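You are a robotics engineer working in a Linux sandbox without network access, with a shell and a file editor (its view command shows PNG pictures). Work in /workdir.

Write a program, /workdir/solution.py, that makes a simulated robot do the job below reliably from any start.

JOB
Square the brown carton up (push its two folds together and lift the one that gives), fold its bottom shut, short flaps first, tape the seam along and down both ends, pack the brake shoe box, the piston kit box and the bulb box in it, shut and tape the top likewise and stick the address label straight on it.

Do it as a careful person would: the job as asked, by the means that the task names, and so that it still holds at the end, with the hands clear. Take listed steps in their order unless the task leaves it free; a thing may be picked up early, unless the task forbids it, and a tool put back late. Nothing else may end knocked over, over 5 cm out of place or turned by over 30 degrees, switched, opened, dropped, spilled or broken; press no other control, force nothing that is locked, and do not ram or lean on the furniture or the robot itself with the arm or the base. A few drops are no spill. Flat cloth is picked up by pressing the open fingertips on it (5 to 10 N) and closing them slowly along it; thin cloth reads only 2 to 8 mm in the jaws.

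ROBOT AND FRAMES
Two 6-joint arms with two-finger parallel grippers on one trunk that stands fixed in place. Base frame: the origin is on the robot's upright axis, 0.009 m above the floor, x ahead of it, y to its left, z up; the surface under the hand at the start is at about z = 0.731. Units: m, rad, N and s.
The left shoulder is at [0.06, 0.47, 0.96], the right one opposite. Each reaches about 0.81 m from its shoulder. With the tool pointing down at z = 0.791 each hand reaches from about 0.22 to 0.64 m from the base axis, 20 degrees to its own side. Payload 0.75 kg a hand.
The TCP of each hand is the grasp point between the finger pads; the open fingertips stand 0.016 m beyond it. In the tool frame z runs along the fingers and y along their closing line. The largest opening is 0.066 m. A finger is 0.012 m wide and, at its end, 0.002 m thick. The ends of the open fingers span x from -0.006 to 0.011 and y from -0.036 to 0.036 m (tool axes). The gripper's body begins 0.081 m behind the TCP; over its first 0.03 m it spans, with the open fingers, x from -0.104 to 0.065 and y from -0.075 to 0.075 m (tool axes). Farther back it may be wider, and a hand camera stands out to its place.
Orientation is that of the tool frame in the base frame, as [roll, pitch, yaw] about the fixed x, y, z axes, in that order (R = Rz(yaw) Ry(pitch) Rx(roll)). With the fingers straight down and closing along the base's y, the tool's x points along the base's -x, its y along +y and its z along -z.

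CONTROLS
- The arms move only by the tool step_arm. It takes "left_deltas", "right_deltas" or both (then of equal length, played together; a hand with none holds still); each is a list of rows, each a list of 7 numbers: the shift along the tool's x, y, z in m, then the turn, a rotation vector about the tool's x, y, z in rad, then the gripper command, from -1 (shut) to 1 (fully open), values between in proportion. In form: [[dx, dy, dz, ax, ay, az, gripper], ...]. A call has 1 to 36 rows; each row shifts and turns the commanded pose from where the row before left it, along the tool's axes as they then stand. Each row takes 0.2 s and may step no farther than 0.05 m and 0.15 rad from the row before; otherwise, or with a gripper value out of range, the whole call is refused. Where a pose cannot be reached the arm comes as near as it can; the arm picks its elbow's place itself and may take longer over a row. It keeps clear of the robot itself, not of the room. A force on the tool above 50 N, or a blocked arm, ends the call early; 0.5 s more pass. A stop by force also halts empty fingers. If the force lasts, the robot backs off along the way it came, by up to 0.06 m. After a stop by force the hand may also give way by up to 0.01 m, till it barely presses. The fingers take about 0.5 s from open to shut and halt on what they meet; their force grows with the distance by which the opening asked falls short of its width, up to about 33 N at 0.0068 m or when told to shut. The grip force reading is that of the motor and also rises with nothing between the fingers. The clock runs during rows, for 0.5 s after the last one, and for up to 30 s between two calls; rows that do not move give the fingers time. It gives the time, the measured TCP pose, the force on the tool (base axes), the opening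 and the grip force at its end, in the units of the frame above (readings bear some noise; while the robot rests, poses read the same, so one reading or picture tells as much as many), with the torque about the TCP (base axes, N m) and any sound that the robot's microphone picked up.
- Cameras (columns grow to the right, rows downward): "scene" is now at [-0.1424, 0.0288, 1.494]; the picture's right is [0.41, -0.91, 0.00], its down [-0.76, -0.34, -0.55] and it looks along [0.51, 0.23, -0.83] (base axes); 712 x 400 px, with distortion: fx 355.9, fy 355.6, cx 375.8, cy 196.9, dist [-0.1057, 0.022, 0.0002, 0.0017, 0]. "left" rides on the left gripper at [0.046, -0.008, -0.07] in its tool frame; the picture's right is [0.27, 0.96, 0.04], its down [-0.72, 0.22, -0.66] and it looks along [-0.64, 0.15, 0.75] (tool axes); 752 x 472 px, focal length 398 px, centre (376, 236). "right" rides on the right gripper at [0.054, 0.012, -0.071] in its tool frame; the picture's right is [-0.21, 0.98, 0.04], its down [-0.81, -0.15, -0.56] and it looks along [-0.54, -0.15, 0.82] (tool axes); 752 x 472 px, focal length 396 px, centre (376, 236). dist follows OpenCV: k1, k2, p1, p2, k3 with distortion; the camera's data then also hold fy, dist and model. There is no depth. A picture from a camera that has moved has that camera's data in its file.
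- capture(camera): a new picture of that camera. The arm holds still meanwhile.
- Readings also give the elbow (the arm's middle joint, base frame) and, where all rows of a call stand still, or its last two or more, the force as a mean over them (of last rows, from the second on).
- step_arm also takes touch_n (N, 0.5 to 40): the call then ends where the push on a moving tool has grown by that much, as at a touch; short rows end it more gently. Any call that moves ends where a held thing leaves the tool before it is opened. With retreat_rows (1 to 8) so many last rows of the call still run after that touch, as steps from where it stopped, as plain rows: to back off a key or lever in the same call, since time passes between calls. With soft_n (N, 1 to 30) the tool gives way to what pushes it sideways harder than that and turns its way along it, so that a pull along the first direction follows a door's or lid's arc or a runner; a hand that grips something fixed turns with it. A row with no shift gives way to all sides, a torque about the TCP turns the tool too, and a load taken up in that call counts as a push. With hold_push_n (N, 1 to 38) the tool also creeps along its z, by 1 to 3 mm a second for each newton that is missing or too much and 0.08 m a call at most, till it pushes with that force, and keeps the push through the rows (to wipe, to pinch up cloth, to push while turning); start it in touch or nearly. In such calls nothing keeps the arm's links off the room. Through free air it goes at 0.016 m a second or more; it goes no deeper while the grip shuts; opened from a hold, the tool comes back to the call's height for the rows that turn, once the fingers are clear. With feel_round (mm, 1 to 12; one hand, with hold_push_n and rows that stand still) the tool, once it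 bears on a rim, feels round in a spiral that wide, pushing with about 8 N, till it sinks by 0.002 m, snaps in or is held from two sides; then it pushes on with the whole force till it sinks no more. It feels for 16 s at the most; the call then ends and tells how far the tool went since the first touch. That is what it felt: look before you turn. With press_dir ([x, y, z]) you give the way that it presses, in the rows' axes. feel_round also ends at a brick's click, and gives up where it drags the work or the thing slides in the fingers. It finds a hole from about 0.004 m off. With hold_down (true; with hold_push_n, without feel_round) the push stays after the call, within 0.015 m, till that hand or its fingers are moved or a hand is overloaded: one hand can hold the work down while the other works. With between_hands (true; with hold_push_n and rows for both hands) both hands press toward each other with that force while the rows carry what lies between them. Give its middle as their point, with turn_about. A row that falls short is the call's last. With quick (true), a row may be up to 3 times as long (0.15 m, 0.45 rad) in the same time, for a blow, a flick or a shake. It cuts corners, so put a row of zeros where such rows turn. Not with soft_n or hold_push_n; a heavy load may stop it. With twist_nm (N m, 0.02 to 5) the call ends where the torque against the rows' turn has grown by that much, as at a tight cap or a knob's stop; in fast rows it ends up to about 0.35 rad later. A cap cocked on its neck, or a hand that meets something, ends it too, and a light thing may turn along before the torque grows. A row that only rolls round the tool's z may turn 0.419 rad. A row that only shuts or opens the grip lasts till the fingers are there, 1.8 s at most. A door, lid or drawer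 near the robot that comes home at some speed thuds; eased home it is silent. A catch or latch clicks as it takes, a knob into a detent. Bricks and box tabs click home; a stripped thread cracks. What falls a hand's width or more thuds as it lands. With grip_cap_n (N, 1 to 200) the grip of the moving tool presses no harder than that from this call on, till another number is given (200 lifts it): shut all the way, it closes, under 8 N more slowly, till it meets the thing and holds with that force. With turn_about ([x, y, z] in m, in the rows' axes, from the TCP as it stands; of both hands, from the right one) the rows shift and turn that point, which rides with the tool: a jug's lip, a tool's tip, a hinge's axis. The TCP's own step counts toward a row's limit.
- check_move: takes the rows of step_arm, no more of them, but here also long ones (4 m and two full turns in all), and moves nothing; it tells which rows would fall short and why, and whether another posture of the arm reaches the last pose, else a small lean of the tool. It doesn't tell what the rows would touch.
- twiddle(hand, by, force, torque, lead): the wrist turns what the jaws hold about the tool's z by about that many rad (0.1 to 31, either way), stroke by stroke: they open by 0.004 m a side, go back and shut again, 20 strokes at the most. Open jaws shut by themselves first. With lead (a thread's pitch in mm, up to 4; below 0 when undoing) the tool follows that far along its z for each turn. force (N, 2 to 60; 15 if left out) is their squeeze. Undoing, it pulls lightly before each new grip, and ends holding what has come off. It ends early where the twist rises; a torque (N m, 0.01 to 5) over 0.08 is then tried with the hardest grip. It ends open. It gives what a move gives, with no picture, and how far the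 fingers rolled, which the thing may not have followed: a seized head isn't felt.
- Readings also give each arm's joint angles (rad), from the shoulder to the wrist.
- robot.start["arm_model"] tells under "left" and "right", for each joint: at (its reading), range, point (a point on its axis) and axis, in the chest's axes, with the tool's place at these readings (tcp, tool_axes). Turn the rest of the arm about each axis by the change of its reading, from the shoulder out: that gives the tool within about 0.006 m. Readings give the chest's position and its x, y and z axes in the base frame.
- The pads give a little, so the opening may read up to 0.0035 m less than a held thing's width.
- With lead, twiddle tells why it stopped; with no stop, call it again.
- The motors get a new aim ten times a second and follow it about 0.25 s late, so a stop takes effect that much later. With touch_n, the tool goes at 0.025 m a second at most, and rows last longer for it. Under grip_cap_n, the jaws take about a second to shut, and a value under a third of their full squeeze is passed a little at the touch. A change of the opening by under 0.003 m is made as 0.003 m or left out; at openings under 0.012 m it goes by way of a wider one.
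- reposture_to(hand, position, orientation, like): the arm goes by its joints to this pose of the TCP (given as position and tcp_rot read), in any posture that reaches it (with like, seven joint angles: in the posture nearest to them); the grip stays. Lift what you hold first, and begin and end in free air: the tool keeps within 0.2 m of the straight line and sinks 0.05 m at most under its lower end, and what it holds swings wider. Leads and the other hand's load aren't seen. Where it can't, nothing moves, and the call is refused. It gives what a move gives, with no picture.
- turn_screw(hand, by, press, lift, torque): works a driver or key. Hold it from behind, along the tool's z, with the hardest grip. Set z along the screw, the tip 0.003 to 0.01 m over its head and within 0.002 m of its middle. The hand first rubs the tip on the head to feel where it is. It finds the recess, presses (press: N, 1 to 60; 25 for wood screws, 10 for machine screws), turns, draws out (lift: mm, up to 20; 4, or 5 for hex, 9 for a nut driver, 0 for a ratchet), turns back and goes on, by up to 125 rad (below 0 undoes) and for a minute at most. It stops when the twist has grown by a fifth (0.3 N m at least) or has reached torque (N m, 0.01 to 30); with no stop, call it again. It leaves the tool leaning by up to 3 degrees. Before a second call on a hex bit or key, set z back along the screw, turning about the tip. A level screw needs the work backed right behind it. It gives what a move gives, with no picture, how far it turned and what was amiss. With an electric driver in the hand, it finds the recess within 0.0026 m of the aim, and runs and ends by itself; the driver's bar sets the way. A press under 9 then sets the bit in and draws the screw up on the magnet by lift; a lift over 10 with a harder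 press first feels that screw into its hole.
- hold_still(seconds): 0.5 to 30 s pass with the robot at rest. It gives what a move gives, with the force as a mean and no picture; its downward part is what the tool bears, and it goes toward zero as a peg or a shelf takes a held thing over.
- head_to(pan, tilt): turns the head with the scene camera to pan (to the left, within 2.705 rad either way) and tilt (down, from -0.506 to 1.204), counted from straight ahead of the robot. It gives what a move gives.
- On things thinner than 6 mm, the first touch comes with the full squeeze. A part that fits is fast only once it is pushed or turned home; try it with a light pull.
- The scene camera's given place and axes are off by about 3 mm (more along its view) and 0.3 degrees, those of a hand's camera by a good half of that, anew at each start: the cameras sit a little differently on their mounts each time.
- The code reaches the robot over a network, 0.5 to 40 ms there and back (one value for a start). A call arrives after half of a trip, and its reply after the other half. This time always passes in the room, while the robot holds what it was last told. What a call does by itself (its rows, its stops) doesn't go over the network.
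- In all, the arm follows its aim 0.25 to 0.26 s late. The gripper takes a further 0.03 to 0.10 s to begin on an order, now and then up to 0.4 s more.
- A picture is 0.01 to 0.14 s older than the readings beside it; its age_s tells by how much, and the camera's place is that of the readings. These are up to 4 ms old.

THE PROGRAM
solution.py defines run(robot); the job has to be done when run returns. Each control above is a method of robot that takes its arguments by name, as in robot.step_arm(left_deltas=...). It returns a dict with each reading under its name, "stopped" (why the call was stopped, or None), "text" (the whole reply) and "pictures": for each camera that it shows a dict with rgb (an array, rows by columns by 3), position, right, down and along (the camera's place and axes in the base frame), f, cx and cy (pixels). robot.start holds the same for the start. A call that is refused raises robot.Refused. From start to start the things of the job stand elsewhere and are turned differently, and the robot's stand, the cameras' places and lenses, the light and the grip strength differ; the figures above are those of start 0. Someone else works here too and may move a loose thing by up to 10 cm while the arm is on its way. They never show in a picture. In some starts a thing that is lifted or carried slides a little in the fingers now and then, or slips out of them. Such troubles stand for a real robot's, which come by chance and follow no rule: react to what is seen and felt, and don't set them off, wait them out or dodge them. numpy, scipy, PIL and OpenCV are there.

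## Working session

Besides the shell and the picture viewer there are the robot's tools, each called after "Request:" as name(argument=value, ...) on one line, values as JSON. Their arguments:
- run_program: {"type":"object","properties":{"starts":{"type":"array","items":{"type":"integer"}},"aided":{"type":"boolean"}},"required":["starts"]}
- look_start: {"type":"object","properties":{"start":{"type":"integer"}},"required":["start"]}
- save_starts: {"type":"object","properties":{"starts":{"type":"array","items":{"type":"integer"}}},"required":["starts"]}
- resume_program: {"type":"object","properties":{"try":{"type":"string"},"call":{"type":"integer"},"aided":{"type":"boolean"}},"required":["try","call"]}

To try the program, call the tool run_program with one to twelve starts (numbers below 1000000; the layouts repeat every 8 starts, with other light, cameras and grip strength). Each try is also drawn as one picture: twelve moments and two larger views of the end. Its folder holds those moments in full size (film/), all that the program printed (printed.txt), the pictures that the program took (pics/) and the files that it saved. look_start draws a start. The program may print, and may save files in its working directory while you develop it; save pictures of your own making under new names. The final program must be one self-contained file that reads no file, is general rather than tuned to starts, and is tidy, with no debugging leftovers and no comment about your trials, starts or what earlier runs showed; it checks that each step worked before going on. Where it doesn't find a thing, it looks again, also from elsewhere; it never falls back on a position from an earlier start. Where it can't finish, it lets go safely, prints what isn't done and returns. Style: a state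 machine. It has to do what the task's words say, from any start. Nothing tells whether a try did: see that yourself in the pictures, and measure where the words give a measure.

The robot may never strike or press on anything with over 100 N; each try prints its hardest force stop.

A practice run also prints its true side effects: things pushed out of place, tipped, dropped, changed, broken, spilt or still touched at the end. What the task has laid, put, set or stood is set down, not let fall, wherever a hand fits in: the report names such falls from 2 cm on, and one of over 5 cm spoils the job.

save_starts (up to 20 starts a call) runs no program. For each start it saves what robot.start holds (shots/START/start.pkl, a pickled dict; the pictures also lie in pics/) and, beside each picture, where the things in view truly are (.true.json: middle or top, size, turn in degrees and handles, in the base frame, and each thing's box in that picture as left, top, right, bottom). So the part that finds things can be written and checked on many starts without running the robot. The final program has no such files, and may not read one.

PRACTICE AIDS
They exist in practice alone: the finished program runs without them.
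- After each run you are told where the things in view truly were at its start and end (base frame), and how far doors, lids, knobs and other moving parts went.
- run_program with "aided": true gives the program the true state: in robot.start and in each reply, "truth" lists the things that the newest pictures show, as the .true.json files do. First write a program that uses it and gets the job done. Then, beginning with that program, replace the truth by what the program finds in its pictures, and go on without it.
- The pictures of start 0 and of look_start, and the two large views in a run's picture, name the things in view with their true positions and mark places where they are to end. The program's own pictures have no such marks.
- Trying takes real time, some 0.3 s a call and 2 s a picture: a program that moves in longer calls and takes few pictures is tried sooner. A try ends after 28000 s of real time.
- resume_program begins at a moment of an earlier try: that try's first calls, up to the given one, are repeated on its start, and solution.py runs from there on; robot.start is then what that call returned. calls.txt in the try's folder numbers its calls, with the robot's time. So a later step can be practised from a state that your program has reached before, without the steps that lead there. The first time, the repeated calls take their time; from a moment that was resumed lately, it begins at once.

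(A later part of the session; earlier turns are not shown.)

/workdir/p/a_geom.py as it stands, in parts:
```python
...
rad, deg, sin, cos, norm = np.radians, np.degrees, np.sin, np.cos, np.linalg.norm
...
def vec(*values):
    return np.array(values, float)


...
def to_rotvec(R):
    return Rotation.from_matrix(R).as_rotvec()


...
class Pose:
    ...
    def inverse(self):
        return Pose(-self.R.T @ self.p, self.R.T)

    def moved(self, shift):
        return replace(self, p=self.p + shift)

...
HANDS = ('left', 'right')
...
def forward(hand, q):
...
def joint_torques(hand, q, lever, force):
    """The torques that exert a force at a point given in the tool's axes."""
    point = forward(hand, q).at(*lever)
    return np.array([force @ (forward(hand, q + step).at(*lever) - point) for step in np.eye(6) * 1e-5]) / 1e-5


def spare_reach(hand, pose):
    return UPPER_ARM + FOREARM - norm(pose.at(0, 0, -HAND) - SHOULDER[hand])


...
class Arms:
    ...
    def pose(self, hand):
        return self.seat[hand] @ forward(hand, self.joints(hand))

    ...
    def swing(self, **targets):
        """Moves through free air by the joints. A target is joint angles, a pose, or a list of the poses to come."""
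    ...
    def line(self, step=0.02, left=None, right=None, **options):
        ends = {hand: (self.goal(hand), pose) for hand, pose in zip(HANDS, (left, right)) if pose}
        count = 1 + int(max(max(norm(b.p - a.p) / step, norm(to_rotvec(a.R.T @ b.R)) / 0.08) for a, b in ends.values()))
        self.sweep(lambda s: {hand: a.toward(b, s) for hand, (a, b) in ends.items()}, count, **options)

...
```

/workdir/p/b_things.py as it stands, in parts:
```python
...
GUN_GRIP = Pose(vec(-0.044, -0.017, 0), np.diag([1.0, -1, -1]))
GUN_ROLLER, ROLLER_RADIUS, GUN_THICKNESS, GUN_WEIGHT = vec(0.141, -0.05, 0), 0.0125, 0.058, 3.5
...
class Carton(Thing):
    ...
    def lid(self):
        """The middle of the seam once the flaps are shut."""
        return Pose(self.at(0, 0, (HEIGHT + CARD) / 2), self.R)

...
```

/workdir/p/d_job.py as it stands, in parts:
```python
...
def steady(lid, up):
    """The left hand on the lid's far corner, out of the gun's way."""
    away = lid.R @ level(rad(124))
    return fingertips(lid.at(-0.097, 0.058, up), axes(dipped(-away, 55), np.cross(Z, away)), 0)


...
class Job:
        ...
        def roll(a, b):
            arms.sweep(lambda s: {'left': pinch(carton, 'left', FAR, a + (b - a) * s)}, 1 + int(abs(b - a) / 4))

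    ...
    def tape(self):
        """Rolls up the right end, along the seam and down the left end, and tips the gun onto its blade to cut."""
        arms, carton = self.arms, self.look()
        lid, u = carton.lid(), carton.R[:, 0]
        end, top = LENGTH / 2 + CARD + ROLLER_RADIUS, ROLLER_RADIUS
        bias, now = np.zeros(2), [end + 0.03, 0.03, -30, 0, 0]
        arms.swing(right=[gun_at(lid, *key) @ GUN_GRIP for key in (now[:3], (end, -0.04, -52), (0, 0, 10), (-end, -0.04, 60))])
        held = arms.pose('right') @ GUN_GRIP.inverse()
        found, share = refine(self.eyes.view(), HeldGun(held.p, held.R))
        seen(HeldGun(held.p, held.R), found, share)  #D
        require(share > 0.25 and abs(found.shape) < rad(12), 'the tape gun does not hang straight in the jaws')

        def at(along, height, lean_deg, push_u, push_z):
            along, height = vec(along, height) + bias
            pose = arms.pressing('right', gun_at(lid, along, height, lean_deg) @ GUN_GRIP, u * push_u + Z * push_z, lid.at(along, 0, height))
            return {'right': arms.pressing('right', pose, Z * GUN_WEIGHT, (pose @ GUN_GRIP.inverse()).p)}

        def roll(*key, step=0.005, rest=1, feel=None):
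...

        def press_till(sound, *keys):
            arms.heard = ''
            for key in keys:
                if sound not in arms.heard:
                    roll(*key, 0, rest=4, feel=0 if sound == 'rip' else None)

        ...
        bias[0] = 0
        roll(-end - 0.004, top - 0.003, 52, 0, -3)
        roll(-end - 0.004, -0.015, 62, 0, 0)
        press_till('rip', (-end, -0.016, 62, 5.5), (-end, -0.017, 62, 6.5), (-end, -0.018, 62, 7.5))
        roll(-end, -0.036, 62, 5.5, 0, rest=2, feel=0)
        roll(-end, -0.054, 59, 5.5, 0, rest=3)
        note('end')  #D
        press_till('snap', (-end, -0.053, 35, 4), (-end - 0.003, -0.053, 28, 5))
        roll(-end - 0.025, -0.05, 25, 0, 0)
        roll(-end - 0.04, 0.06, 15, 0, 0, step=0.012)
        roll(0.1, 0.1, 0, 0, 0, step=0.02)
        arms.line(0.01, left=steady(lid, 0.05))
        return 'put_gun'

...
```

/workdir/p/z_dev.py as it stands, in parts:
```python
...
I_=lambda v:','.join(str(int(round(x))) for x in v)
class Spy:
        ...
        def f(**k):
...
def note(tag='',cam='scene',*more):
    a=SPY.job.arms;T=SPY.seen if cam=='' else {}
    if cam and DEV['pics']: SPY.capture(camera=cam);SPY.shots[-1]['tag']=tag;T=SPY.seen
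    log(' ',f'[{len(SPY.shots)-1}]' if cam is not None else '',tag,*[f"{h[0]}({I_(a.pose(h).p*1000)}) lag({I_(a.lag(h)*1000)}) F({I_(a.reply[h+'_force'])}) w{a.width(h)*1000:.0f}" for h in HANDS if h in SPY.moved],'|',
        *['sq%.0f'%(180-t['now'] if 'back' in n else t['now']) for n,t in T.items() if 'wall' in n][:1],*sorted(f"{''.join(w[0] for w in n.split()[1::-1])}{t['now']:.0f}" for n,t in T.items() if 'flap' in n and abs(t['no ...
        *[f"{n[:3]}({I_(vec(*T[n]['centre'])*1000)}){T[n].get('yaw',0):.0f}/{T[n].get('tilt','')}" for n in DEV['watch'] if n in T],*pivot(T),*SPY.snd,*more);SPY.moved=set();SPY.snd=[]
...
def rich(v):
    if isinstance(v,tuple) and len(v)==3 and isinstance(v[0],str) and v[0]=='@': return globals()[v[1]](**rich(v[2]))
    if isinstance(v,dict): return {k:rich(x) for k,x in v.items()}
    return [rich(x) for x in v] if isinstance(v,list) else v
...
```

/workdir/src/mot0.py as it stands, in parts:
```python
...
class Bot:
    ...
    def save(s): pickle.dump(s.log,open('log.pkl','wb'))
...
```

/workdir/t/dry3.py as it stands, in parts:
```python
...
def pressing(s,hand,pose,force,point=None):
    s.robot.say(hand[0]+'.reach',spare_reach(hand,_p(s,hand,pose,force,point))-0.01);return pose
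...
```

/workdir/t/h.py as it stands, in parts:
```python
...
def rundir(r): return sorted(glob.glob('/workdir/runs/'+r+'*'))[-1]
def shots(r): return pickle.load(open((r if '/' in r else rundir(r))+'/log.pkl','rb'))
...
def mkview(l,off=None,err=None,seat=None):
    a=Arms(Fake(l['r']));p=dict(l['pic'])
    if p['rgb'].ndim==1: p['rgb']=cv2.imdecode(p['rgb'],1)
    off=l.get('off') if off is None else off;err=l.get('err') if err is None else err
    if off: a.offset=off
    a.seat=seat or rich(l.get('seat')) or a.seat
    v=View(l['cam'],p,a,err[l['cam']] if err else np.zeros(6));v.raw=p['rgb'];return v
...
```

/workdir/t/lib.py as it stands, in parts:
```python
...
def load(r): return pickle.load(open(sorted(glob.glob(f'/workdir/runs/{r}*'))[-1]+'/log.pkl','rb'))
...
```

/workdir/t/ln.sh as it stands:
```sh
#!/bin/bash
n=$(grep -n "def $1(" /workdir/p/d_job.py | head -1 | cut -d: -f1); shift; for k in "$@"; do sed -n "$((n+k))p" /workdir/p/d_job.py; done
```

```bash
cd /workdir && export OPENBLAS_NUM_THREADS=1; cp -r p old/p102; cat > t/tq.py <<'EOF'
exec(open('/workdir/t/h.py').read())
# forces on the roller from the joints' deflection, per call in 'tape'
for r in sys.argv[1:]:
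    sv,tr=pickle.load(open(rundir(r)+'/saves.pkl','rb'));print(r)
    for k,(st,n0,blob,_) in enumerate(sv):
        if st not in('tape','exp'): continue
        a,b,c,T=pickle.loads(blob);a,b=rich(a),rich(b);lid=a['carton'].lid();out=[]
        for n,state,d,rep in tr:
            if n0<n<=(sv[k+1][1] if k+1<len(sv) else 1e9) and d['right'][4]:
                q=np.delete(rep['right_joint angles'],2);P=b['seat']['right']@forward('right',q+b['offset']['right']);G=P@GUN_GRIP.inverse()
                ro=lid.R.T@(G.at(*GUN_ROLLER)-lid.p);lean=deg(np.arctan2(G.R[:,0]@lid.R[:,0],-G.R[2,0]))
                F=lid.R.T@vec(*rep['right_force']);Tq=lid.R.T@vec(*rep['right_wrist_torque'])
                out.append(f"({I_(ro*1000)})L{lean:.0f} F({I_(F)}) T{Tq[1]:.2f} q6 {20*(d['right'][0][5]-q[5]):.2f} w{rep['right_gripper_width']*1000:.1f} g{rep['right_gripper_force']:.0f}")
        for i in range(0,len(out),2): print('  ',' | '.join(out[i:i+2]))
        break
EOF
python3 t/tq.py 102_start27 102_start28 102_start25
```

```text
102_start27
   (155,-2,24)L-30 F(0,0,0) T-0.06 q6 0.07 w21.9 g23 | (141,-1,-42)L-52 F(-2,-4,1) T-0.18 q6 0.16 w21.9 g23
   (128,0,-43)L-51 F(9,6,-9) T-0.61 q6 0.66 w21.9 g23 | (127,-3,-31)L-51 F(4,0,-12) T-0.65 q6 0.80 w21.9 g23
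   (127,-2,-11)L-51 F(5,-1,-13) T-0.73 q6 0.82 w22.1 g23 | (117,-2,19)L-37 F(1,2,-11) T-0.13 q6 0.07 w22.1 g23
   (112,0,17)L-26 F(2,2,-10) T-0.14 q6 0.00 w22.1 g23 | (119,3,11)L-21 F(9,-1,9) T0.22 q6 -0.45 w21.9 g23
   (97,9,16)L-11 F(10,-6,8) T-0.77 q6 1.00 w23.4 g23 | (4,0,15)L9 F(5,-6,2) T-0.02 q6 0.10 w24.6 g23
   (-60,-3,8)L24 F(9,-8,-1) T-0.06 q6 -0.05 w24.0 g23 | (-106,-2,1)L39 F(13,-8,-2) T-0.07 q6 -0.07 w23.8 g23
   (-131,-1,-2)L51 F(17,-10,-1) T-0.06 q6 -0.14 w23.7 g23 | (-127,3,-6)L64 F(7,-4,3) T-0.42 q6 0.60 w23.7 g23
   (-106,8,-11)L68 F(-19,13,-4) T-0.59 q6 0.68 w23.8 g24
102_start28
   (158,-1,21)L-30 F(3,9,-6) T-0.03 q6 0.21 w21.8 g34 | (142,-1,-44)L-52 F(0,2,1) T-0.21 q6 0.34 w21.8 g34
   (126,-3,-44)L-52 F(11,6,-10) T-0.58 q6 0.67 w21.8 g33 | (126,-3,-30)L-51 F(5,0,-14) T-0.79 q6 0.90 w21.8 g33
   (126,-1,-8)L-51 F(7,0,-10) T-0.81 q6 0.84 w21.8 g33 | (115,-1,21)L-37 F(2,0,-10) T-0.15 q6 0.11 w21.8 g33
   (108,0,18)L-26 F(2,1,-10) T-0.11 q6 -0.14 w21.8 g33 | (111,1,14)L-21 F(5,6,3) T0.18 q6 -0.37 w21.8 g33
   (72,0,14)L-15 F(3,1,-5) T0.28 q6 -0.68 w21.8 g33 | (3,1,14)L8 F(5,-5,2) T-0.02 q6 -0.05 w21.8 g33
   (-57,0,13)L25 F(6,-4,3) T-0.19 q6 0.27 w21.8 g33 | (-104,-1,13)L40 F(9,-5,0) T-0.34 q6 0.44 w21.8 g33
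   (-133,-2,2)L50 F(11,-6,-4) T0.25 q6 -0.35 w21.8 g33 | (-130,1,-13)L61 F(12,-7,-2) T0.37 q6 -0.36 w21.8 g34
   (-125,0,-18)L62 F(-17,7,-6) T0.81 q6 -0.83 w21.8 g33 | (-124,1,-34)L62 F(-2,-2,0) T0.78 q6 -0.91 w21.8 g32
   (-123,0,-56)L59 F(-15,6,-6) T0.95 q6 -1.02 w21.8 g33 | (-124,0,-53)L36 F(-14,6,-6) T0.62 q6 -0.68 w21.8 g33
   (-148,-2,-58)L26 F(-6,5,-9) T0.12 q6 -0.15 w21.8 g33 | (-164,1,56)L15 F(-2,-1,-9) T0.13 q6 -0.19 w21.8 g33
   (103,1,101)L0 F(-4,9,-3) T0.14 q6 -0.01 w21.8 g33
102_start25
   (155,-3,21)L-30 F(3,11,-7) T-0.04 q6 0.04 w21.7 g33 | (143,-1,-41)L-52 F(0,0,2) T-0.23 q6 0.13 w21.7 g33
   (128,-3,-46)L-51 F(8,8,-11) T-0.60 q6 0.83 w21.7 g33 | (125,-4,-30)L-51 F(4,-2,-13) T-0.72 q6 0.86 w22.3 g33
   (121,-6,-12)L-51 F(3,0,-14) T-0.77 q6 0.98 w22.6 g33 | (115,-3,18)L-37 F(3,0,-12) T-0.16 q6 0.09 w21.7 g33
   (106,-2,19)L-27 F(1,2,-11) T0.04 q6 -0.25 w21.7 g33 | (102,-1,15)L-22 F(3,9,0) T0.56 q6 -0.75 w21.7 g33
   (70,-1,15)L-15 F(1,0,-4) T0.35 q6 -0.44 w21.7 g33 | (4,-1,19)L9 F(6,-6,4) T-0.05 q6 0.26 w21.7 g33
   (-57,0,18)L26 F(9,-5,1) T-0.30 q6 0.34 w21.7 g33 | (-104,-1,19)L40 F(11,-6,1) T-0.37 q6 0.38 w21.7 g32
   (-135,-3,8)L50 F(14,-6,-4) T0.29 q6 -0.29 w21.7 g33 | (-132,2,-9)L61 F(13,-5,-2) T0.38 q6 -0.37 w21.7 g33
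   (-122,1,-13)L63 F(-16,7,-6) T0.71 q6 -0.57 w22.3 g33 | (-118,1,-18)L63 F(-18,8,-8) T0.75 q6 -0.76 w22.9 g33
   (-112,1,-19)L63 F(-18,7,-7) T0.78 q6 -0.97 w23.6 g33 | (-107,0,-28)L62 F(-2,-1,-1) T0.61 q6 -0.56 w24.2 g33
```

```bash
cd /workdir && export OPENBLAS_NUM_THREADS=1; python3 - <<'EOF'
s=open('p/d_job.py').read()
a=s.index("        def press_till(")
b=s.index("        roll(-end - 0.025, -0.05, 25, 0, 0)")
s=s[:a]+'''        roll(end + 0.015, -0.041, -58, 0, 0, step=0.015)
        for height in (-0.041, -0.038, -0.022, -0.003):
            roll(end, height, -58, -4.5, 0, rest=3, feel=0)
        roll(end + 0.002, top + 0.008, -45, 0, 0)
        bias[0] /= 2
        for along in (0.101, 0.086):
            roll(along + 0.002, top + 0.008, 5, 0, 0)
            roll(along, top, 5, 0, -6, rest=3, feel=1)
        roll(0.07, top, 5, 0, -6, feel=1)
        arms.line(0.01, left=arms.pose('left').moved(Z * 0.04 - u * 0.01))
        arms.swing(left=steady(lid, 0.03))
        arms.line(0.005, left=arms.pressing('left', steady(lid, 0), -Z * 16))
        note('hold')  #D
        roll(0, top, 10, 0, -6, feel=1)
        roll(-0.06, top, 25, 0, -6, feel=1)
        roll(-0.105, top, 40, 0, -5, feel=1)
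        bias[0] = 0.002
        roll(-end - 0.006, top - 0.002, 52, 0, -1)
        roll(-end - 0.006, -0.012, 62, 0, 0)
        for height, lean_deg in ((-0.012, 62), (-0.015, 62), (-0.034, 62), (-0.054, 59)):
            roll(-end, height, lean_deg, 3.8, 0, rest=3, feel=0)
        note('end')  #D
        roll(-end, -0.053, 30, 3, 0, rest=3)
'''+s[b:]
s=s.replace("(end, -0.04, -52)","(end, -0.04, -58)")
open('p/d_job.py','w').write(s)
EOF
./mk2 >/dev/null; python3 t/dry3.py 01234567 -s tape -t 10; grep -h "== 11 tape" runs/102*/log.txt
```

```text
L0 t=942 views 18 (410,-70,-69) (413,-80,-75) (317,-60,-80) (415,-85,-66)
  tape^: r.GUN-l.arm 3@45, r.q2 10@47
L1 t=972 views 20 (380,-100,-69) (380,-80,-86) (333,-40,-100) (415,-40,-60)
  square: r.reach 4@55
  tape^: r.q2 8@47
L2 t=964 views 18 (410,-70,-69) (397,-80,-86) (367,-20,-90) (415,-85,-66)
  tape^: r.GUN-l.arm 3@45, r.q2 10@47
L3 t=950 views 20 (410,-40,-69) (397,-53,-86) (350,-40,-100) (395,-55,-66)
  square: r.reach 4@55
  tape: r.GUN-l.arm 6@45, r.reach 9@45
  tape^: r.GUN-l.arm 8@44, r.reach 7@45, r.q2 2@47, r.rail-deck 7@47
L4 t=960 views 16 (390,-85,-69) (380,-80,-86) (300,-60,-90) (405,-85,-66)
  tape^: r.GUN-l.arm 4@45
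L5 t=993 views 18 (390,-85,-69) (380,-80,-86) (367,-40,-90) (405,-85,-66)
  tape^: r.GUN-l.arm 4@45
L6 t=974 views 16 (410,-85,-69) (380,-107,-86) (317,-40,-80) (415,-85,-66)
  square: l.reach 4@45
  tape^: r.GUN-l.arm 2@45
L7 t=965 views 16 (380,-100,-69) (380,-80,-86) (300,-80,-90) (415,-85,-66)
  square: l.reach 10@45
  tape^: r.GUN-l.arm 3@45, r.q2 10@47
== 11 tape call 205 t=366
== 11 tape call 204 t=360
== 11 tape call 198 t=364
== 11 tape call 203 t=364
```

```bash
cd /workdir && ./mk2 -r 102_start25 -i 11 -stop tip_over
```

```text
resume 102_start25 call 205 tape
```

Request:
resume_program(try="102_start25", call=205, aided=true)

```text
start 25: the program ran to its end; ended at 479 s after 50 calls; force stops 0; side effects: none; picture: runs/103_start25/film.png
truly, at the start (base frame, m): brake shoe box middle [0.297, 0.317, 0.769], turned -70.0 degrees; brown carton inside top [0.302, 0.033, 0.827], turned -64.0 degrees; piston kit box middle [0.38, 0.297, 0.77], turned -79.0 degrees; bulb box middle [0.448, 0.305, 0.767], turned -91.0 degrees; address label middle [0.546, 0.308, 0.824], turned -106.0 degrees; brown carton front bottom flap middle [0.262, 0.014, 0.75], turned to 0.0 degrees (shut 90.0, open 0.0); brown carton left bottom flap middle [0.25, 0.047, 0.757], turned to 0.0 degrees (shut 90.0, open 0.0); brown carton left wall middle [0.326, 0.084, 0.757], turned to 2.0 degrees (shut 90.0, open 0.0); brown carton back bottom flap middle [0.328, -0.121, 0.759], turned to 0.0 degrees (shut 90.0, open 0.0); brown carton back wall middle [0.408, -0.082, 0.759], turned to 178.0 degrees (shut 90.0, open 0.0); brown carton left top flap middle [0.403, 0.122, 0.757], turned to 0.0 degrees (shut 90.0, open 0.0); brown carton front top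 flap middle [0.422, 0.092, 0.75], turned to 0.0 degrees (shut 90.0, open 0.0); label feeder middle [0.571, 0.301, 0.786], turned -106.0 degrees; brown carton back top flap middle [0.488, -0.042, 0.759], turned to 0.0 degrees (shut 90.0, open 0.0); carton leaflet middle [0.689, -0.02, 0.881], turned -89.0 degrees
truly, at the end (base frame, m): brown carton middle [0.311, -0.127, 0.875], turned -62.0 degrees; brake shoe box middle [0.297, 0.317, 0.769], turned -70.0 degrees; brown carton inside top [0.379, -0.091, 0.919], turned -62.0 degrees; piston kit box middle [0.38, 0.297, 0.77], turned -79.0 degrees; bulb box middle [0.448, 0.305, 0.767], turned -91.0 degrees; address label middle [0.546, 0.308, 0.824], turned -106.0 degrees; brown carton right bottom flap middle [0.413, -0.157, 0.922], turned to 90.0 degrees (shut 90.0, open 0.0); brown carton right wall middle [0.431, -0.191, 0.875], turned to 89.6 degrees (shut 90.0, open 0.0); brown carton front bottom flap middle [0.345, -0.109, 0.925], turned to 90.3 degrees (shut 90.0, open 0.0); brown carton back bottom flap middle [0.414, -0.074, 0.925], turned to 90.3 degrees (shut 90.0, open 0.0); brown carton left bottom flap middle [0.345, -0.026, 0.922], turned to 90.0 degrees (shut 90.0, open 0.0); brown carton right top flap middle [0.431, -0.191, 0.79], turned to 0.1 degrees (shut 90.0, open 0.0); red tape gun middle [0.479, -0.344, 0.777], turned 41.0 degrees; brown carton back wall middle [0.447, -0.056, 0.875], turned to 90.4 degrees (shut 90.0, open 0.0); brown carton front top flap middle [0.312, -0.126, 0.786], turned to 2.0 degrees (shut 90.0, open 0.0); label feeder middle [0.571, 0.301, 0.786], turned -106.0 degrees
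truly, parts that move: brown carton front bottom flap turns from 90 (shut) to 0 (open) degrees: 0 at the start, -0.7 to 90.3 on the way, 90.3 at the end; brown carton left bottom flap turns from 90 (shut) to 0 (open) degrees: 0 at the start, 0 to 127.7 on the way, 90 at the end; brown carton left wall turns from 90 (shut) to 0 (open) degrees: 2 at the start, 2 to 135 on the way, 89.6 at the end; brown carton back bottom flap turns from 90 (shut) to 0 (open) degrees: 0 at the start, 0 to 90.3 on the way, 90.3 at the end; brown carton back wall turns from 90 (shut) to 0 (open) degrees: 178 at the start, 45 to 178 on the way, 90.4 at the end; brown carton left top flap turns from 90 (shut) to 0 (open) degrees: 0 at the start, 0 to 0 on the way, -0 at the end; brown carton front top flap turns from 90 (shut) to 0 (open) degrees: 0 at the start, -0.4 to 4.3 on the way, 2 at the end; brown carton back top flap turns from 90 (shut) to 0 (open) degrees: 0 at the start, -2.6 to 2.1 on the way, -0.4 at the end
check_tape: the tape does not run along the whole seam and down both ends
```

```bash
cd /workdir && ./mk2 -r 102_start27 -i 11 -stop tip_over
```

```text
resume 102_start27 call 204 tape
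```

Request:
resume_program(try="102_start27", call=204, aided=true)

```text
start 27: the program ran to its end; ended at 418 s after 31 calls; force stops 1, the hardest at 50 N; side effects: pa carton back bottom is still touched; pa gun is still touched; picture: runs/104_start27/film.png
truly, at the start (base frame, m): brake shoe box middle [0.302, 0.265, 0.755], turned -77.0 degrees; brown carton inside top [0.383, 0.041, 0.811], turned -87.0 degrees; piston kit box middle [0.388, 0.317, 0.757], turned -77.0 degrees; bulb box middle [0.465, 0.276, 0.753], turned -92.0 degrees; address label middle [0.573, 0.283, 0.808], turned -82.0 degrees; brown carton back bottom flap middle [0.348, -0.111, 0.744], turned to 0.0 degrees (shut 90.0, open 0.0); brown carton front bottom flap middle [0.339, 0.038, 0.735], turned to 0.0 degrees (shut 90.0, open 0.0); brown carton back wall middle [0.436, -0.106, 0.744], turned to 178.0 degrees (shut 90.0, open 0.0); brown carton left bottom flap middle [0.341, 0.074, 0.741], turned to 0.0 degrees (shut 90.0, open 0.0); brown carton left wall middle [0.426, 0.078, 0.741], turned to 2.0 degrees (shut 90.0, open 0.0); brown carton back top flap middle [0.525, -0.101, 0.744], turned to 0.0 degrees (shut 90.0, open 0.0); brown carton front top flap middle [0.517, 0.048, 0.735], turned to 0.0 degrees (shut 90.0, open 0.0); brown carton left top flap middle [0.511, 0.083, 0.741], turned to 0.0 degrees (shut 90.0, open 0.0); label feeder middle [0.598, 0.287, 0.77], turned -82.0 degrees; carton leaflet middle [0.701, -0.019, 0.866], turned -90.0 degrees
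truly, at the end (base frame, m): brown carton middle [0.339, -0.072, 0.859], turned -63.0 degrees; brake shoe box middle [0.302, 0.265, 0.755], turned -77.0 degrees; brown carton inside top [0.407, -0.038, 0.904], turned -63.0 degrees; piston kit box middle [0.388, 0.317, 0.757], turned -77.0 degrees; bulb box middle [0.465, 0.276, 0.753], turned -92.0 degrees; address label middle [0.573, 0.283, 0.808], turned -82.0 degrees; red tape gun middle [0.305, 0.144, 0.906], turned -67.0 degrees; brown carton left bottom flap middle [0.375, 0.028, 0.906], turned to 90.0 degrees (shut 90.0, open 0.0); brown carton left wall middle [0.358, 0.062, 0.859], turned to 89.7 degrees (shut 90.0, open 0.0); brown carton back bottom flap middle [0.442, -0.021, 0.91], turned to 90.3 degrees (shut 90.0, open 0.0); brown carton front bottom flap middle [0.373, -0.055, 0.91], turned to 90.3 degrees (shut 90.0, open 0.0); brown carton left top flap middle [0.358, 0.061, 0.774], turned to 1.3 degrees (shut 90.0, open 0.0); brown carton right bottom flap middle [0.441, -0.104, 0.906], turned to 90.0 degrees (shut 90.0, open 0.0); brown carton front top flap middle [0.339, -0.072, 0.771], turned to 1.0 degrees (shut 90.0, open 0.0); carton leaflet middle [0.701, -0.019, 0.866], turned -90.0 degrees; label feeder middle [0.598, 0.287, 0.77], turned -82.0 degrees
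truly, parts that move: brown carton back bottom flap turns from 90 (shut) to 0 (open) degrees: 0 at the start, -0.6 to 90.3 on the way, 90.3 at the end; brown carton front bottom flap turns from 90 (shut) to 0 (open) degrees: 0 at the start, -0.1 to 90.3 on the way, 90.3 at the end; brown carton back wall turns from 90 (shut) to 0 (open) degrees: 178 at the start, 45 to 178 on the way, 90.3 at the end; brown carton left bottom flap turns from 90 (shut) to 0 (open) degrees: 0 at the start, 0 to 127.5 on the way, 90 at the end; brown carton left wall turns from 90 (shut) to 0 (open) degrees: 2 at the start, 2 to 135 on the way, 89.7 at the end; brown carton back top flap turns from 90 (shut) to 0 (open) degrees: 0 at the start, -2.5 to 1.7 on the way, 0.1 at the end; brown carton front top flap turns from 90 (shut) to 0 (open) degrees: 0 at the start, -1.1 to 3.5 on the way, 1 at the end; brown carton left top flap turns from 90 (shut) to 0 (open) degrees: 0 at the start, 0 to 2.4 on the way, 1.3 at the end
tape: stopped in row 2 (right hand): the force on the tool passed its limit at 50 N (the readings are from after the stop); the commanded pose is now the measured one
```

```bash
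cd /workdir && export OPENBLAS_NUM_THREADS=1; grep -hE "  roll |TROUBLE|  tape " runs/10[34]*/log.txt | cut -c1-600;  python3 t/tq.py 103 104 | sed -E 's/ F\([^)]*\)//g; s/ g[0-9]+//g'
```

```text
  roll 142,-41>0,0,-2 126,-41>3,0,-5r 126,-38>3,-3,-7 126,-22>2,-3,-9r 126,-3>2,-3,-7 128,20>2,-1,-4 103,20>0,2,-1 101,12>2,4,6r 88,20>1,1,3 86,12>2,-2,5r 70,12>4,0,6r 0,12>5,0,6rr -60,12>6,-2,6rr -105,12>2,-2,6rr -132,10>-1,-1,4 -132,-12>1,-1,9 -126,-12>4,-1,-1 -126,-15>5,-1,0 -126,-34>6,-1,7 -126,-54>8,0,6 -126,-53>3,-1,8 -152,-50>7,1,7 -166,60>9,0,-1 100,100>9,1,5s
  tape 48,48,48,48,49,49,49,49,49,49,49,49,48,48,48,48,48,48,48,48,49,49,49,49,50,50,50,50,50,51,50,51,50,50,51
  tape 101,101,100,100,100
  tape 58,59,57,57,59
  [8] TROUBLE the tape does not run along the whole seam and down both ends l(331,350,1121) lag(-1,0,-1) F(1,-1,-4) w66 r(329,-351,1120) lag(1,1,0) F(0,0,-6) w66 | sq90 bb90 bf90 bl90 br90 tf2 bro(311,-127,875)-62/90
  [4] TROUBLE stopped in row 2 (right hand): the force on the tool passed its limit at 50 N (the readings are from after the stop); the commanded pose is now the measured one r(296,189,923) lag(0,0,0) F(1,4,-3) w24 | sq90 bb90 bf90 bl90 br90 bro(339,-72,859)-63/90 droop-0
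  roll 142,-41>-1,-1,-1 126,-41>3,0,-3r 126,-38>2,-2,-8 126,-22>2,-3,-11 126,-3>1,-4,-10r 128,20>1,-2,-5 103,20>0,0,-1 101,12>2,2,5r 88,20>1,-1,3 86,12>1,-1,4r 70,12>3,0,4 0,12>4,-1,3rr -60,12>3,-3,3rr -105,12>2,-3,4r -132,10>0,-1,4 -132,-12>2,0,6 -126,-12>4,-2,-22sr -126,-15>8,-3,-29 -126,-34>10,-5,-24! -126,-54>16,-6,-37!
103
   (156,-3,23)L-30 T-0.07 q6 0.01 w21.7 | (141,-1,-43)L-58 T-0.26 q6 0.18 w21.7
   (129,-1,-46)L-58 T-0.52 q6 0.62 w21.7 | (129,-4,-45)L-57 T-0.56 q6 0.60 w21.7
   (128,-4,-31)L-57 T-0.60 q6 0.84 w21.7 | (128,-4,-10)L-57 T-0.59 q6 0.66 w22.0
   (130,-2,17)L-45 T-0.20 q6 0.14 w21.7 | (103,1,19)L5 T0.06 q6 -0.36 w21.7
   (103,3,18)L5 T0.03 q6 -0.07 w21.7 | (89,0,24)L5 T0.14 q6 -0.02 w21.7
   (88,-3,17)L5 T0.07 q6 -0.18 w21.7 | (74,-1,18)L5 T0.00 q6 0.07 w21.7
   (5,-1,19)L11 T-0.03 q6 0.28 w21.7 | (-55,-2,18)L25 T-0.16 q6 0.47 w21.7
   (-104,-3,18)L40 T-0.30 q6 0.43 w21.7 | (-134,-2,15)L51 T0.33 q6 -0.22 w21.7
   (-132,-2,-3)L62 T0.39 q6 -0.15 w21.7 | (-123,-1,-13)L63 T0.72 q6 -0.64 w22.0
   (-122,-2,-15)L63 T0.71 q6 -0.62 w22.3 | (-121,-2,-27)L62 T0.67 q6 -0.67 w22.3
   (-119,-1,-48)L59 T0.67 q6 -0.83 w22.6 | (-124,-1,-45)L30 T0.69 q6 -0.68 w22.6
   (-145,0,-43)L25 T0.11 q6 -0.09 w21.7 | (-158,0,59)L16 T0.12 q6 0.02 w21.7
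   (109,0,105)L-0 T0.12 q6 -0.18 w21.7
104
   (157,-2,24)L-30 T-0.05 q6 0.15 w21.9 | (141,-1,-42)L-57 T-0.24 q6 0.35 w21.9
   (129,0,-44)L-57 T-0.45 q6 0.67 w21.9 | (128,-2,-46)L-57 T-0.50 q6 0.73 w21.9
   (129,-3,-33)L-57 T-0.54 q6 0.79 w21.9 | (127,-4,-13)L-57 T-0.65 q6 0.64 w21.9
   (129,-2,15)L-45 T-0.12 q6 -0.04 w21.9 | (103,0,20)L5 T0.11 q6 -0.32 w21.9
   (103,2,17)L5 T0.02 q6 -0.09 w21.9 | (89,-1,24)L5 T0.08 q6 0.20 w21.9
   (87,-1,16)L5 T0.07 q6 -0.07 w21.9 | (73,0,17)L5 T0.05 q6 -0.02 w21.9
   (4,-1,15)L10 T0.01 q6 0.04 w21.9 | (-57,-3,15)L25 T-0.28 q6 0.41 w21.9
   (-103,-3,16)L40 T-0.26 q6 0.46 w21.9 | (-133,-1,14)L51 T0.29 q6 -0.32 w21.9
   (-130,1,-6)L61 T0.32 q6 -0.44 w21.9 | (-122,-2,-34)L64 T0.71 q6 -1.14 w22.2
   (-119,-3,-44)L64 T0.68 q6 -1.06 w22.6 | (-116,-5,-58)L64 T0.70 q6 -0.73 w23.0
   (-111,-6,-91)L62 T0.79 q6 -1.01 w23.5 | (-109,-8,-105)L61 T0.30 q6 12.00 w24.0
```

```bash
cd /workdir && export OPENBLAS_NUM_THREADS=1; grep -E "note|STOP" runs/104*/log.txt | cut -c1-300; python3 - <<'EOF'
exec(open('/workdir/t/h.py').read())
L=shots('076_start3');c=[(i,l['tag'],l['cam']) for i,l in enumerate(L) if l['cam']=='right' and l['tag']!='survey'];print(c)
ims=[cv2.imdecode(L[c[0][0]]['pic']['rgb'],1)[...,::-1] if L[c[0][0]]['pic']['rgb'].ndim==1 else L[c[0][0]]['pic']['rgb'][...,::-1]]
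for r in('103','104'):
    l=[l for l in shots(r) if l['tag']=='end'][0];ims.append(cv2.resize(mkview(l).raw[40:276,160:420,::-1],None,fx=2,fy=2,interpolation=cv2.INTER_CUBIC))
cv2.imwrite('t/a.png',np.hstack(ims))
EOF
```

```text
  STOP 233 stopped in row 2 (right hand): the force on the tool passed its limit at 50 N (the readings are from after the stop); the commanded pose is now the measured one
[(20, 'red tape gun', 'right'), (21, 'red tape gun', 'right'), (22, 'red tape gun', 'right')]
```

View /workdir/t/a.png

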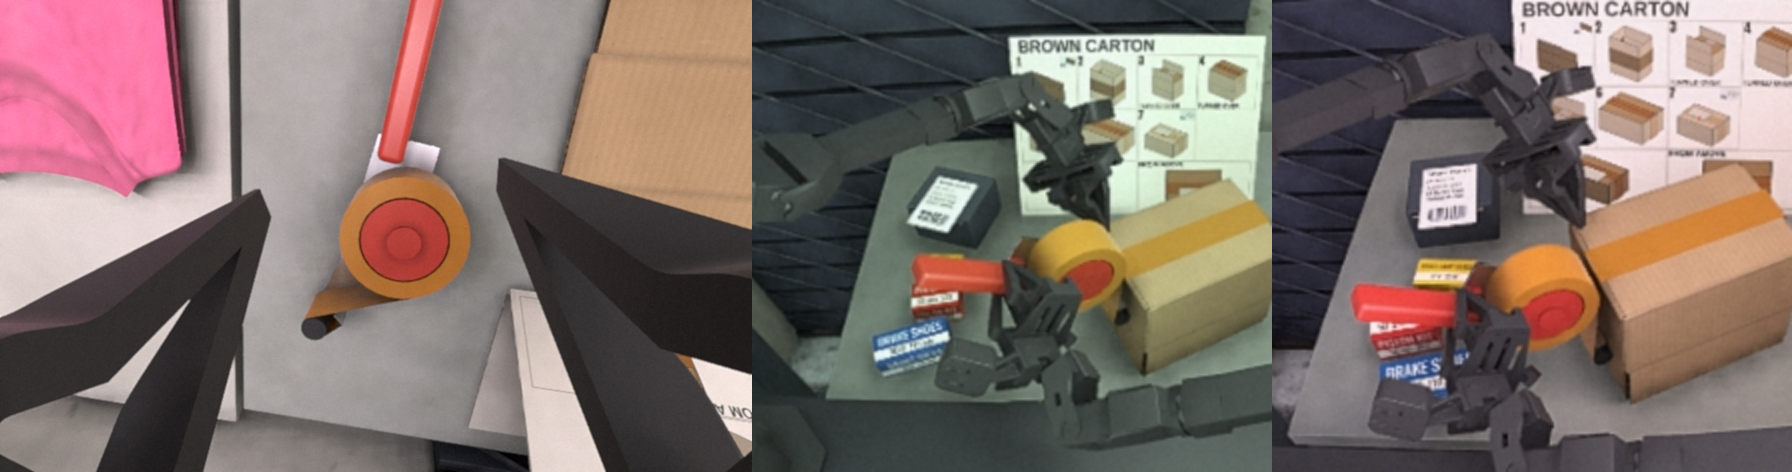

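```bash
cd /workdir && export OPENBLAS_NUM_THREADS=1; python3 - <<'EOF'
exec(open('/workdir/t/h.py').read())
for r,a,b in(('104',226,233),('103',227,235)):
    sv,tr=pickle.load(open(rundir(r)+'/saves.pkl','rb'))
    for n,state,d,rep in tr:
        if a<=n<=b and d['right'][4]:
            q=np.delete(rep['right_joint angles'],2);print(n,'q',I_(deg(q)),'cmd-q',I_(1000*(d['right'][1]-q)),'lead',I_(1000*d['right'][2]),'reach',I_([1000*spare_reach('right',forward('right',x)) for x in(d['right'][1],q)]),'F',I_(rep['right_force']),'LF',I_(rep['left_force']),I_(1000*vec(*rep['left_position'])))
EOF
```

```text
226 q 83,53,41,88,-55,-138 cmd-q 0,-14,-20,-15,0,-20 lead 2,16,-8,2,-4,-4 reach 19,21 F -2,-20,-4 LF 3,3,26 422,86,930
227 q 84,64,30,89,-56,-149 cmd-q 3,-14,-26,-13,-2,-26 lead 2,16,-8,2,-4,-4 reach 7,8 F -2,-21,-3 LF 3,2,27 422,86,930
228 q 84,63,36,86,-56,-146 cmd-q -16,-89,-20,-12,-7,-53 lead -2,-16,8,-2,-4,4 reach 13,14 F 1,38,-12 LF 3,2,26 424,86,930
229 q 84,63,38,86,-56,-144 cmd-q -16,-100,-20,-13,-7,-49 lead -2,-16,8,-2,-3,4 reach 15,16 F 1,43,-15 LF 3,2,25 424,86,930
230 q 84,63,41,84,-56,-141 cmd-q -19,-66,-7,-23,-7,-33 lead -2,16,8,-2,-4,4 reach 19,20 F 0,27,-10 LF 4,0,25 424,86,930
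231 q 83,63,47,81,-56,-133 cmd-q -18,-118,-11,-13,-7,-47 lead -2,-16,8,-2,-4,4 reach 27,29 F 2,45,-20 LF 3,0,25 424,86,930
233 q 83,63,48,81,-56,-130 cmd-q -99,-475,464,-139,42,604 lead -2,-16,8,-2,4,4 reach 91,31 F -2,-14,-2 LF 0,2,1 424,85,930
227 q 88,34,74,83,-64,-121 cmd-q 0,-17,-11,-19,-3,-15 lead 2,16,-8,2,-4,-4 reach 87,89 F 0,-15,-5 LF 2,0,25 391,33,939
228 q 89,41,70,82,-66,-128 cmd-q -1,-12,-15,-25,-4,-11 lead 2,16,-8,-2,-4,-4 reach 77,79 F 0,-15,-2 LF 3,0,25 391,33,939
229 q 89,41,73,81,-66,-127 cmd-q -12,-61,-1,-20,-6,-36 lead -2,-16,8,-2,-4,-4 reach 85,85 F -2,20,-7 LF 2,2,24 391,33,939
230 q 89,41,73,81,-66,-126 cmd-q -14,-59,-2,-21,-7,-27 lead -2,-16,8,-2,-4,4 reach 87,87 F -2,19,-8 LF 2,2,24 391,33,939
231 q 89,41,75,80,-67,-123 cmd-q -14,-11,-3,-22,-8,-30 lead -2,16,8,-2,-4,4 reach 90,91 F -1,5,0 LF 2,2,24 392,33,939
232 q 88,41,78,78,-67,-117 cmd-q -12,-10,-7,-15,-8,-38 lead -2,16,8,-2,-4,4 reach 98,99 F -2,5,-1 LF 1,0,25 392,33,939
234 q 84,25,95,73,-63,-85 cmd-q -20,-43,1,-6,-5,-30 lead -2,-16,8,-2,4,4 reach 156,156 F -2,17,-3 LF 1,1,23 392,33,939
235 q 84,25,93,76,-63,-83 cmd-q 2,-12,-15,-17,-4,-1 lead 2,16,-8,2,4,4 reach 144,146 F 0,-12,-4 LF 1,2,25 392,33,939
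```

```bash
cd /workdir && export OPENBLAS_NUM_THREADS=1; python3 - <<'EOF'
exec(open('/workdir/t/h.py').read())
sv,tr=pickle.load(open(rundir('104')+'/saves.pkl','rb'))
for n,state,d,rep in tr:
    if n in(229,): print([l for l in rep['text'].split('\n') if not l.startswith(('left','chest','head'))])
def tau(h,rep):
    q=np.delete(rep[h+'_joint angles'],2);P=forward(h,q);out=[]
    for st in np.eye(6)*1e-5:
        Q=forward(h,q+st);out.append((vec(*rep[h+'_force'])@(Q.p-P.p)+vec(*rep[h+'_wrist_torque'])@to_rotvec(Q.R@P.R.T))/1e-5)
    return q,vec(*out)
for r,a,b in(('104',222,233),('103',227,235)):
    sv,tr=pickle.load(open(rundir(r)+'/saves.pkl','rb'))
    for n,state,d,rep in tr:
        if a<=n<=b and d['right'][4]:
            q,t=tau('right',rep);print(n,'q',I_(1000*q[:3]),'cmd-q',I_(1000*(d['right'][1]-q)),'tau',t.round(2))
# q2 statistics over whole runs
R=[]
for r in glob.glob('runs/10[012]*'):
    sv,tr=pickle.load(open(r+'/saves.pkl','rb'));last={}
    for n,state,d,rep in tr:
        for h in HANDS:
            q,t=tau(h,rep)
            if d[h][4] and h in last and not rep.get('stopped'): R.append((*(d[h][1]-q),*t,*(q-last[h]),-joint_torques(h,q,(0,0,-0.14),Z)[1]))
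            last[h]=q
R=np.array(R)
for j in range(6):
    k=np.polyfit(R[:,j],R[:,6+j],1);print(j+1,k.round(2),np.std(R[:,6+j]-np.polyval(k,R[:,j])).round(2))
np.save('t/R.npy',R)
EOF
```

```text
['time_s: 412.8', 'right_position: [0.2966, 0.2117, 0.9712]', 'right_tcp_rot: [-1.628, 0.417, -1.092]', 'right_force: [1.2, 43.3, -14.9]', 'right_mean force: [1.64, 41.74, -14.54]', 'right_wrist_torque: [0.63, 0.26, -0.21]', 'right_gripper_width: 0.0226', 'right_gripper_force: 23.1', 'right_joint angles: [1.466, 1.108, 0.0, 0.661, 1.497, -0.969, -2.52]', 'right_elbow: [0.091, -0.1771, 1.0408]', "right joints allow a turn about the tool's z of: [5.585, -0.349]"]
223 q 1084,180,1840 cmd-q 6,3,-15,0,-7,-2 tau [-1.73 -1.59  0.99  0.47 -0.81  0.  ]
224 q 1279,410,1510 cmd-q 2,2,-15,-7,-2,17 tau [-1.81 -2.71  0.37  0.11 -1.37 -0.28]
225 q 1393,672,1119 cmd-q 3,2,-20,-8,-5,19 tau [-2.41 -1.31  1.53  0.41 -2.12 -0.27]
226 q 1454,932,719 cmd-q 0,-14,-20,-15,0,-20 tau [-3.18  0.45  1.95  1.   -2.97  0.28]
227 q 1471,1110,524 cmd-q 3,-14,-26,-13,-2,-26 tau [-3.43  0.74  1.48  0.87 -3.26  0.32]
228 q 1468,1108,628 cmd-q -16,-89,-20,-12,-7,-53 tau [8.12 8.75 2.11 1.31 6.75 0.72]
229 q 1466,1108,661 cmd-q -16,-100,-20,-13,-7,-49 tau [ 9.22 10.35  2.47  1.32  7.7   0.69]
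230 q 1466,1107,710 cmd-q -19,-66,-7,-23,-7,-33 tau [6.25 6.02 1.04 0.8  4.9  0.7 ]
231 q 1457,1101,812 cmd-q -18,-118,-11,-13,-7,-47 tau [ 9.45 11.98  2.32  1.07  8.47  0.8 ]
233 q 1454,1100,843 cmd-q -99,-475,464,-139,42,604 tau [-2.02  1.57  2.24  1.22 -1.67  0.28]
227 q 1538,590,1293 cmd-q 0,-17,-11,-19,-3,-15 tau [-2.57  0.91  3.11  1.76 -1.99  0.33]
228 q 1559,710,1229 cmd-q -1,-12,-15,-25,-4,-11 tau [-2.54 -0.06  2.2   1.56 -2.06  0.38]
229 q 1550,710,1267 cmd-q -12,-61,-1,-20,-6,-36 tau [ 5.05  5.08 -0.5   0.12  4.18  0.71]
230 q 1550,707,1281 cmd-q -14,-59,-2,-21,-7,-27 tau [ 4.7   5.16 -0.29  0.18  3.98  0.71]
231 q 1548,716,1304 cmd-q -14,-11,-3,-22,-8,-30 tau [ 1.96 -0.16 -1.14 -0.05  1.18  0.65]
232 q 1539,716,1354 cmd-q -12,-10,-7,-15,-8,-38 tau [ 1.97  0.08 -1.06 -0.04  0.85  0.67]
234 q 1461,431,1665 cmd-q -20,-43,1,-6,-5,-30 tau [ 4.49  2.42 -2.18 -0.76  2.67  0.69]
235 q 1464,440,1616 cmd-q 2,-12,-15,-17,-4,-1 tau [-2.65  0.64  2.9   1.51 -1.39  0.11]
1 [-25.36  -0.39] 1.8
2 [-36.5   -0.47] 2.38
3 [-44.35   0.09] 2.43
4 [-2.72 -0.06] 0.61
5 [-4.86  0.12] 1.56
6 [-0.09 -0.  ] 0.16
```

```bash
cd /workdir && export OPENBLAS_NUM_THREADS=1; cat > t/fr.py <<'EOF'
exec(open('/workdir/t/h.py').read())
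R=[]
for r in sorted(glob.glob('runs/09[039]*')+glob.glob('runs/10[0-9]*')):
    sv,tr=pickle.load(open(r+'/saves.pkl','rb'));last={}
    for n,state,d,rep in tr:
        for h in HANDS:
            q=np.delete(rep[h+'_joint angles'],2)
            if d[h][4] and h in last and not rep.get('stopped'): R.append((r[5:8]+r[-2:],n,state,h,d[h][1][1]-q[1],q[1]-last[h],-joint_torques(h,q,(0,0,-0.14),Z)[1],d[h][2][1],q))
            last[h]=q
for name,f in(('up',lambda x:x[7]<-.015),('down',lambda x:x[7]>.015)):
  for gun in(0,1):
    out=[]
    for a in np.arange(.2,.66,.05):
        v=[x[4]*1000 for x in R if f(x) and a<=x[6]<a+.05 and (x[3]=='right' and x[2] in('tape','right_gun'))==gun and (gun or x[2] in('survey','pick_box','place_box','check_tape','take_label'))]
        if v: out.append(f'{a:.2f}:{I_(np.percentile(v,[2,50,98]))}({len(v)})')
    print(name,'gun' if gun else '',*out)
for x in sorted([x for x in R if x[3]=='right' and x[2]=='tape' and x[8][0]>1.2 and x[7]<0],key=lambda x:x[4])[:22]: print(x[0],x[1],I_([x[4]*1000,x[5]*1000,x[6]*1000]),I_(deg(x[8][:3])),end=' | ')
EOF
python3 t/fr.py
```

```text
up  0.20:-30,-25,-19(2) 0.25:-35,-27,-20(207) 0.30:-41,-31,-26(38) 0.35:-46,-36,-25(46) 0.40:-488,-46,-36(40) 0.45:-53,-48,-42(9) 0.50:-88,-47,-42(48) 0.55:-99,-54,-45(20)
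up gun 0.25:-47,-37,-31(25) 0.30:-51,-42,-22(136) 0.35:-53,-49,-28(82) 0.40:-89,-53,-46(90) 0.45:-67,-56,-48(59) 0.50:-68,-58,-22(43) 0.55:-65,-55,3(27) 0.60:-117,-94,-56(4)
down  0.20:-3,-3,-3(1) 0.25:-6,-2,3(18) 0.30:-6,-1,3(58) 0.35:-8,-3,2(106) 0.40:-7,-3,2(51) 0.45:-11,-4,6(53) 0.50:-13,-6,68(103) 0.55:-16,-5,95(99) 0.60:-17,-1,14(10)
down gun 0.25:-10,7,11(7) 0.30:-14,-6,17(61) 0.35:-13,-5,9(47) 0.40:-12,-5,5(44) 0.45:-16,-11,15(77) 0.50:-20,-12,0(57) 0.55:-23,-13,21(46) 0.60:-62,-14,-4(5)Traceback (most recent call last):
  File "/workdir/t/fr.py", line 17, in <module>
    for x in sorted([x for x in R if x[3]=='right' and x[2]=='tape' and x[8][0]>1.2 and x[7]<0],key=lambda x:x[4])[:22]: print(x[0],x[1],I_([x[4]*1000,x[5]*1000,x[6]*1000]),I_(deg(x[8][:3])),end=' | ')
                                                                                                                                         ~~^^^^^^^^^^^^^^^^^^^^^^^^^^^^^^^^^
  File "s", line 1615, in <lambda>
  File "s", line 1615, in <genexpr>
TypeError: type numpy.ndarray doesn't define __round__ method
```

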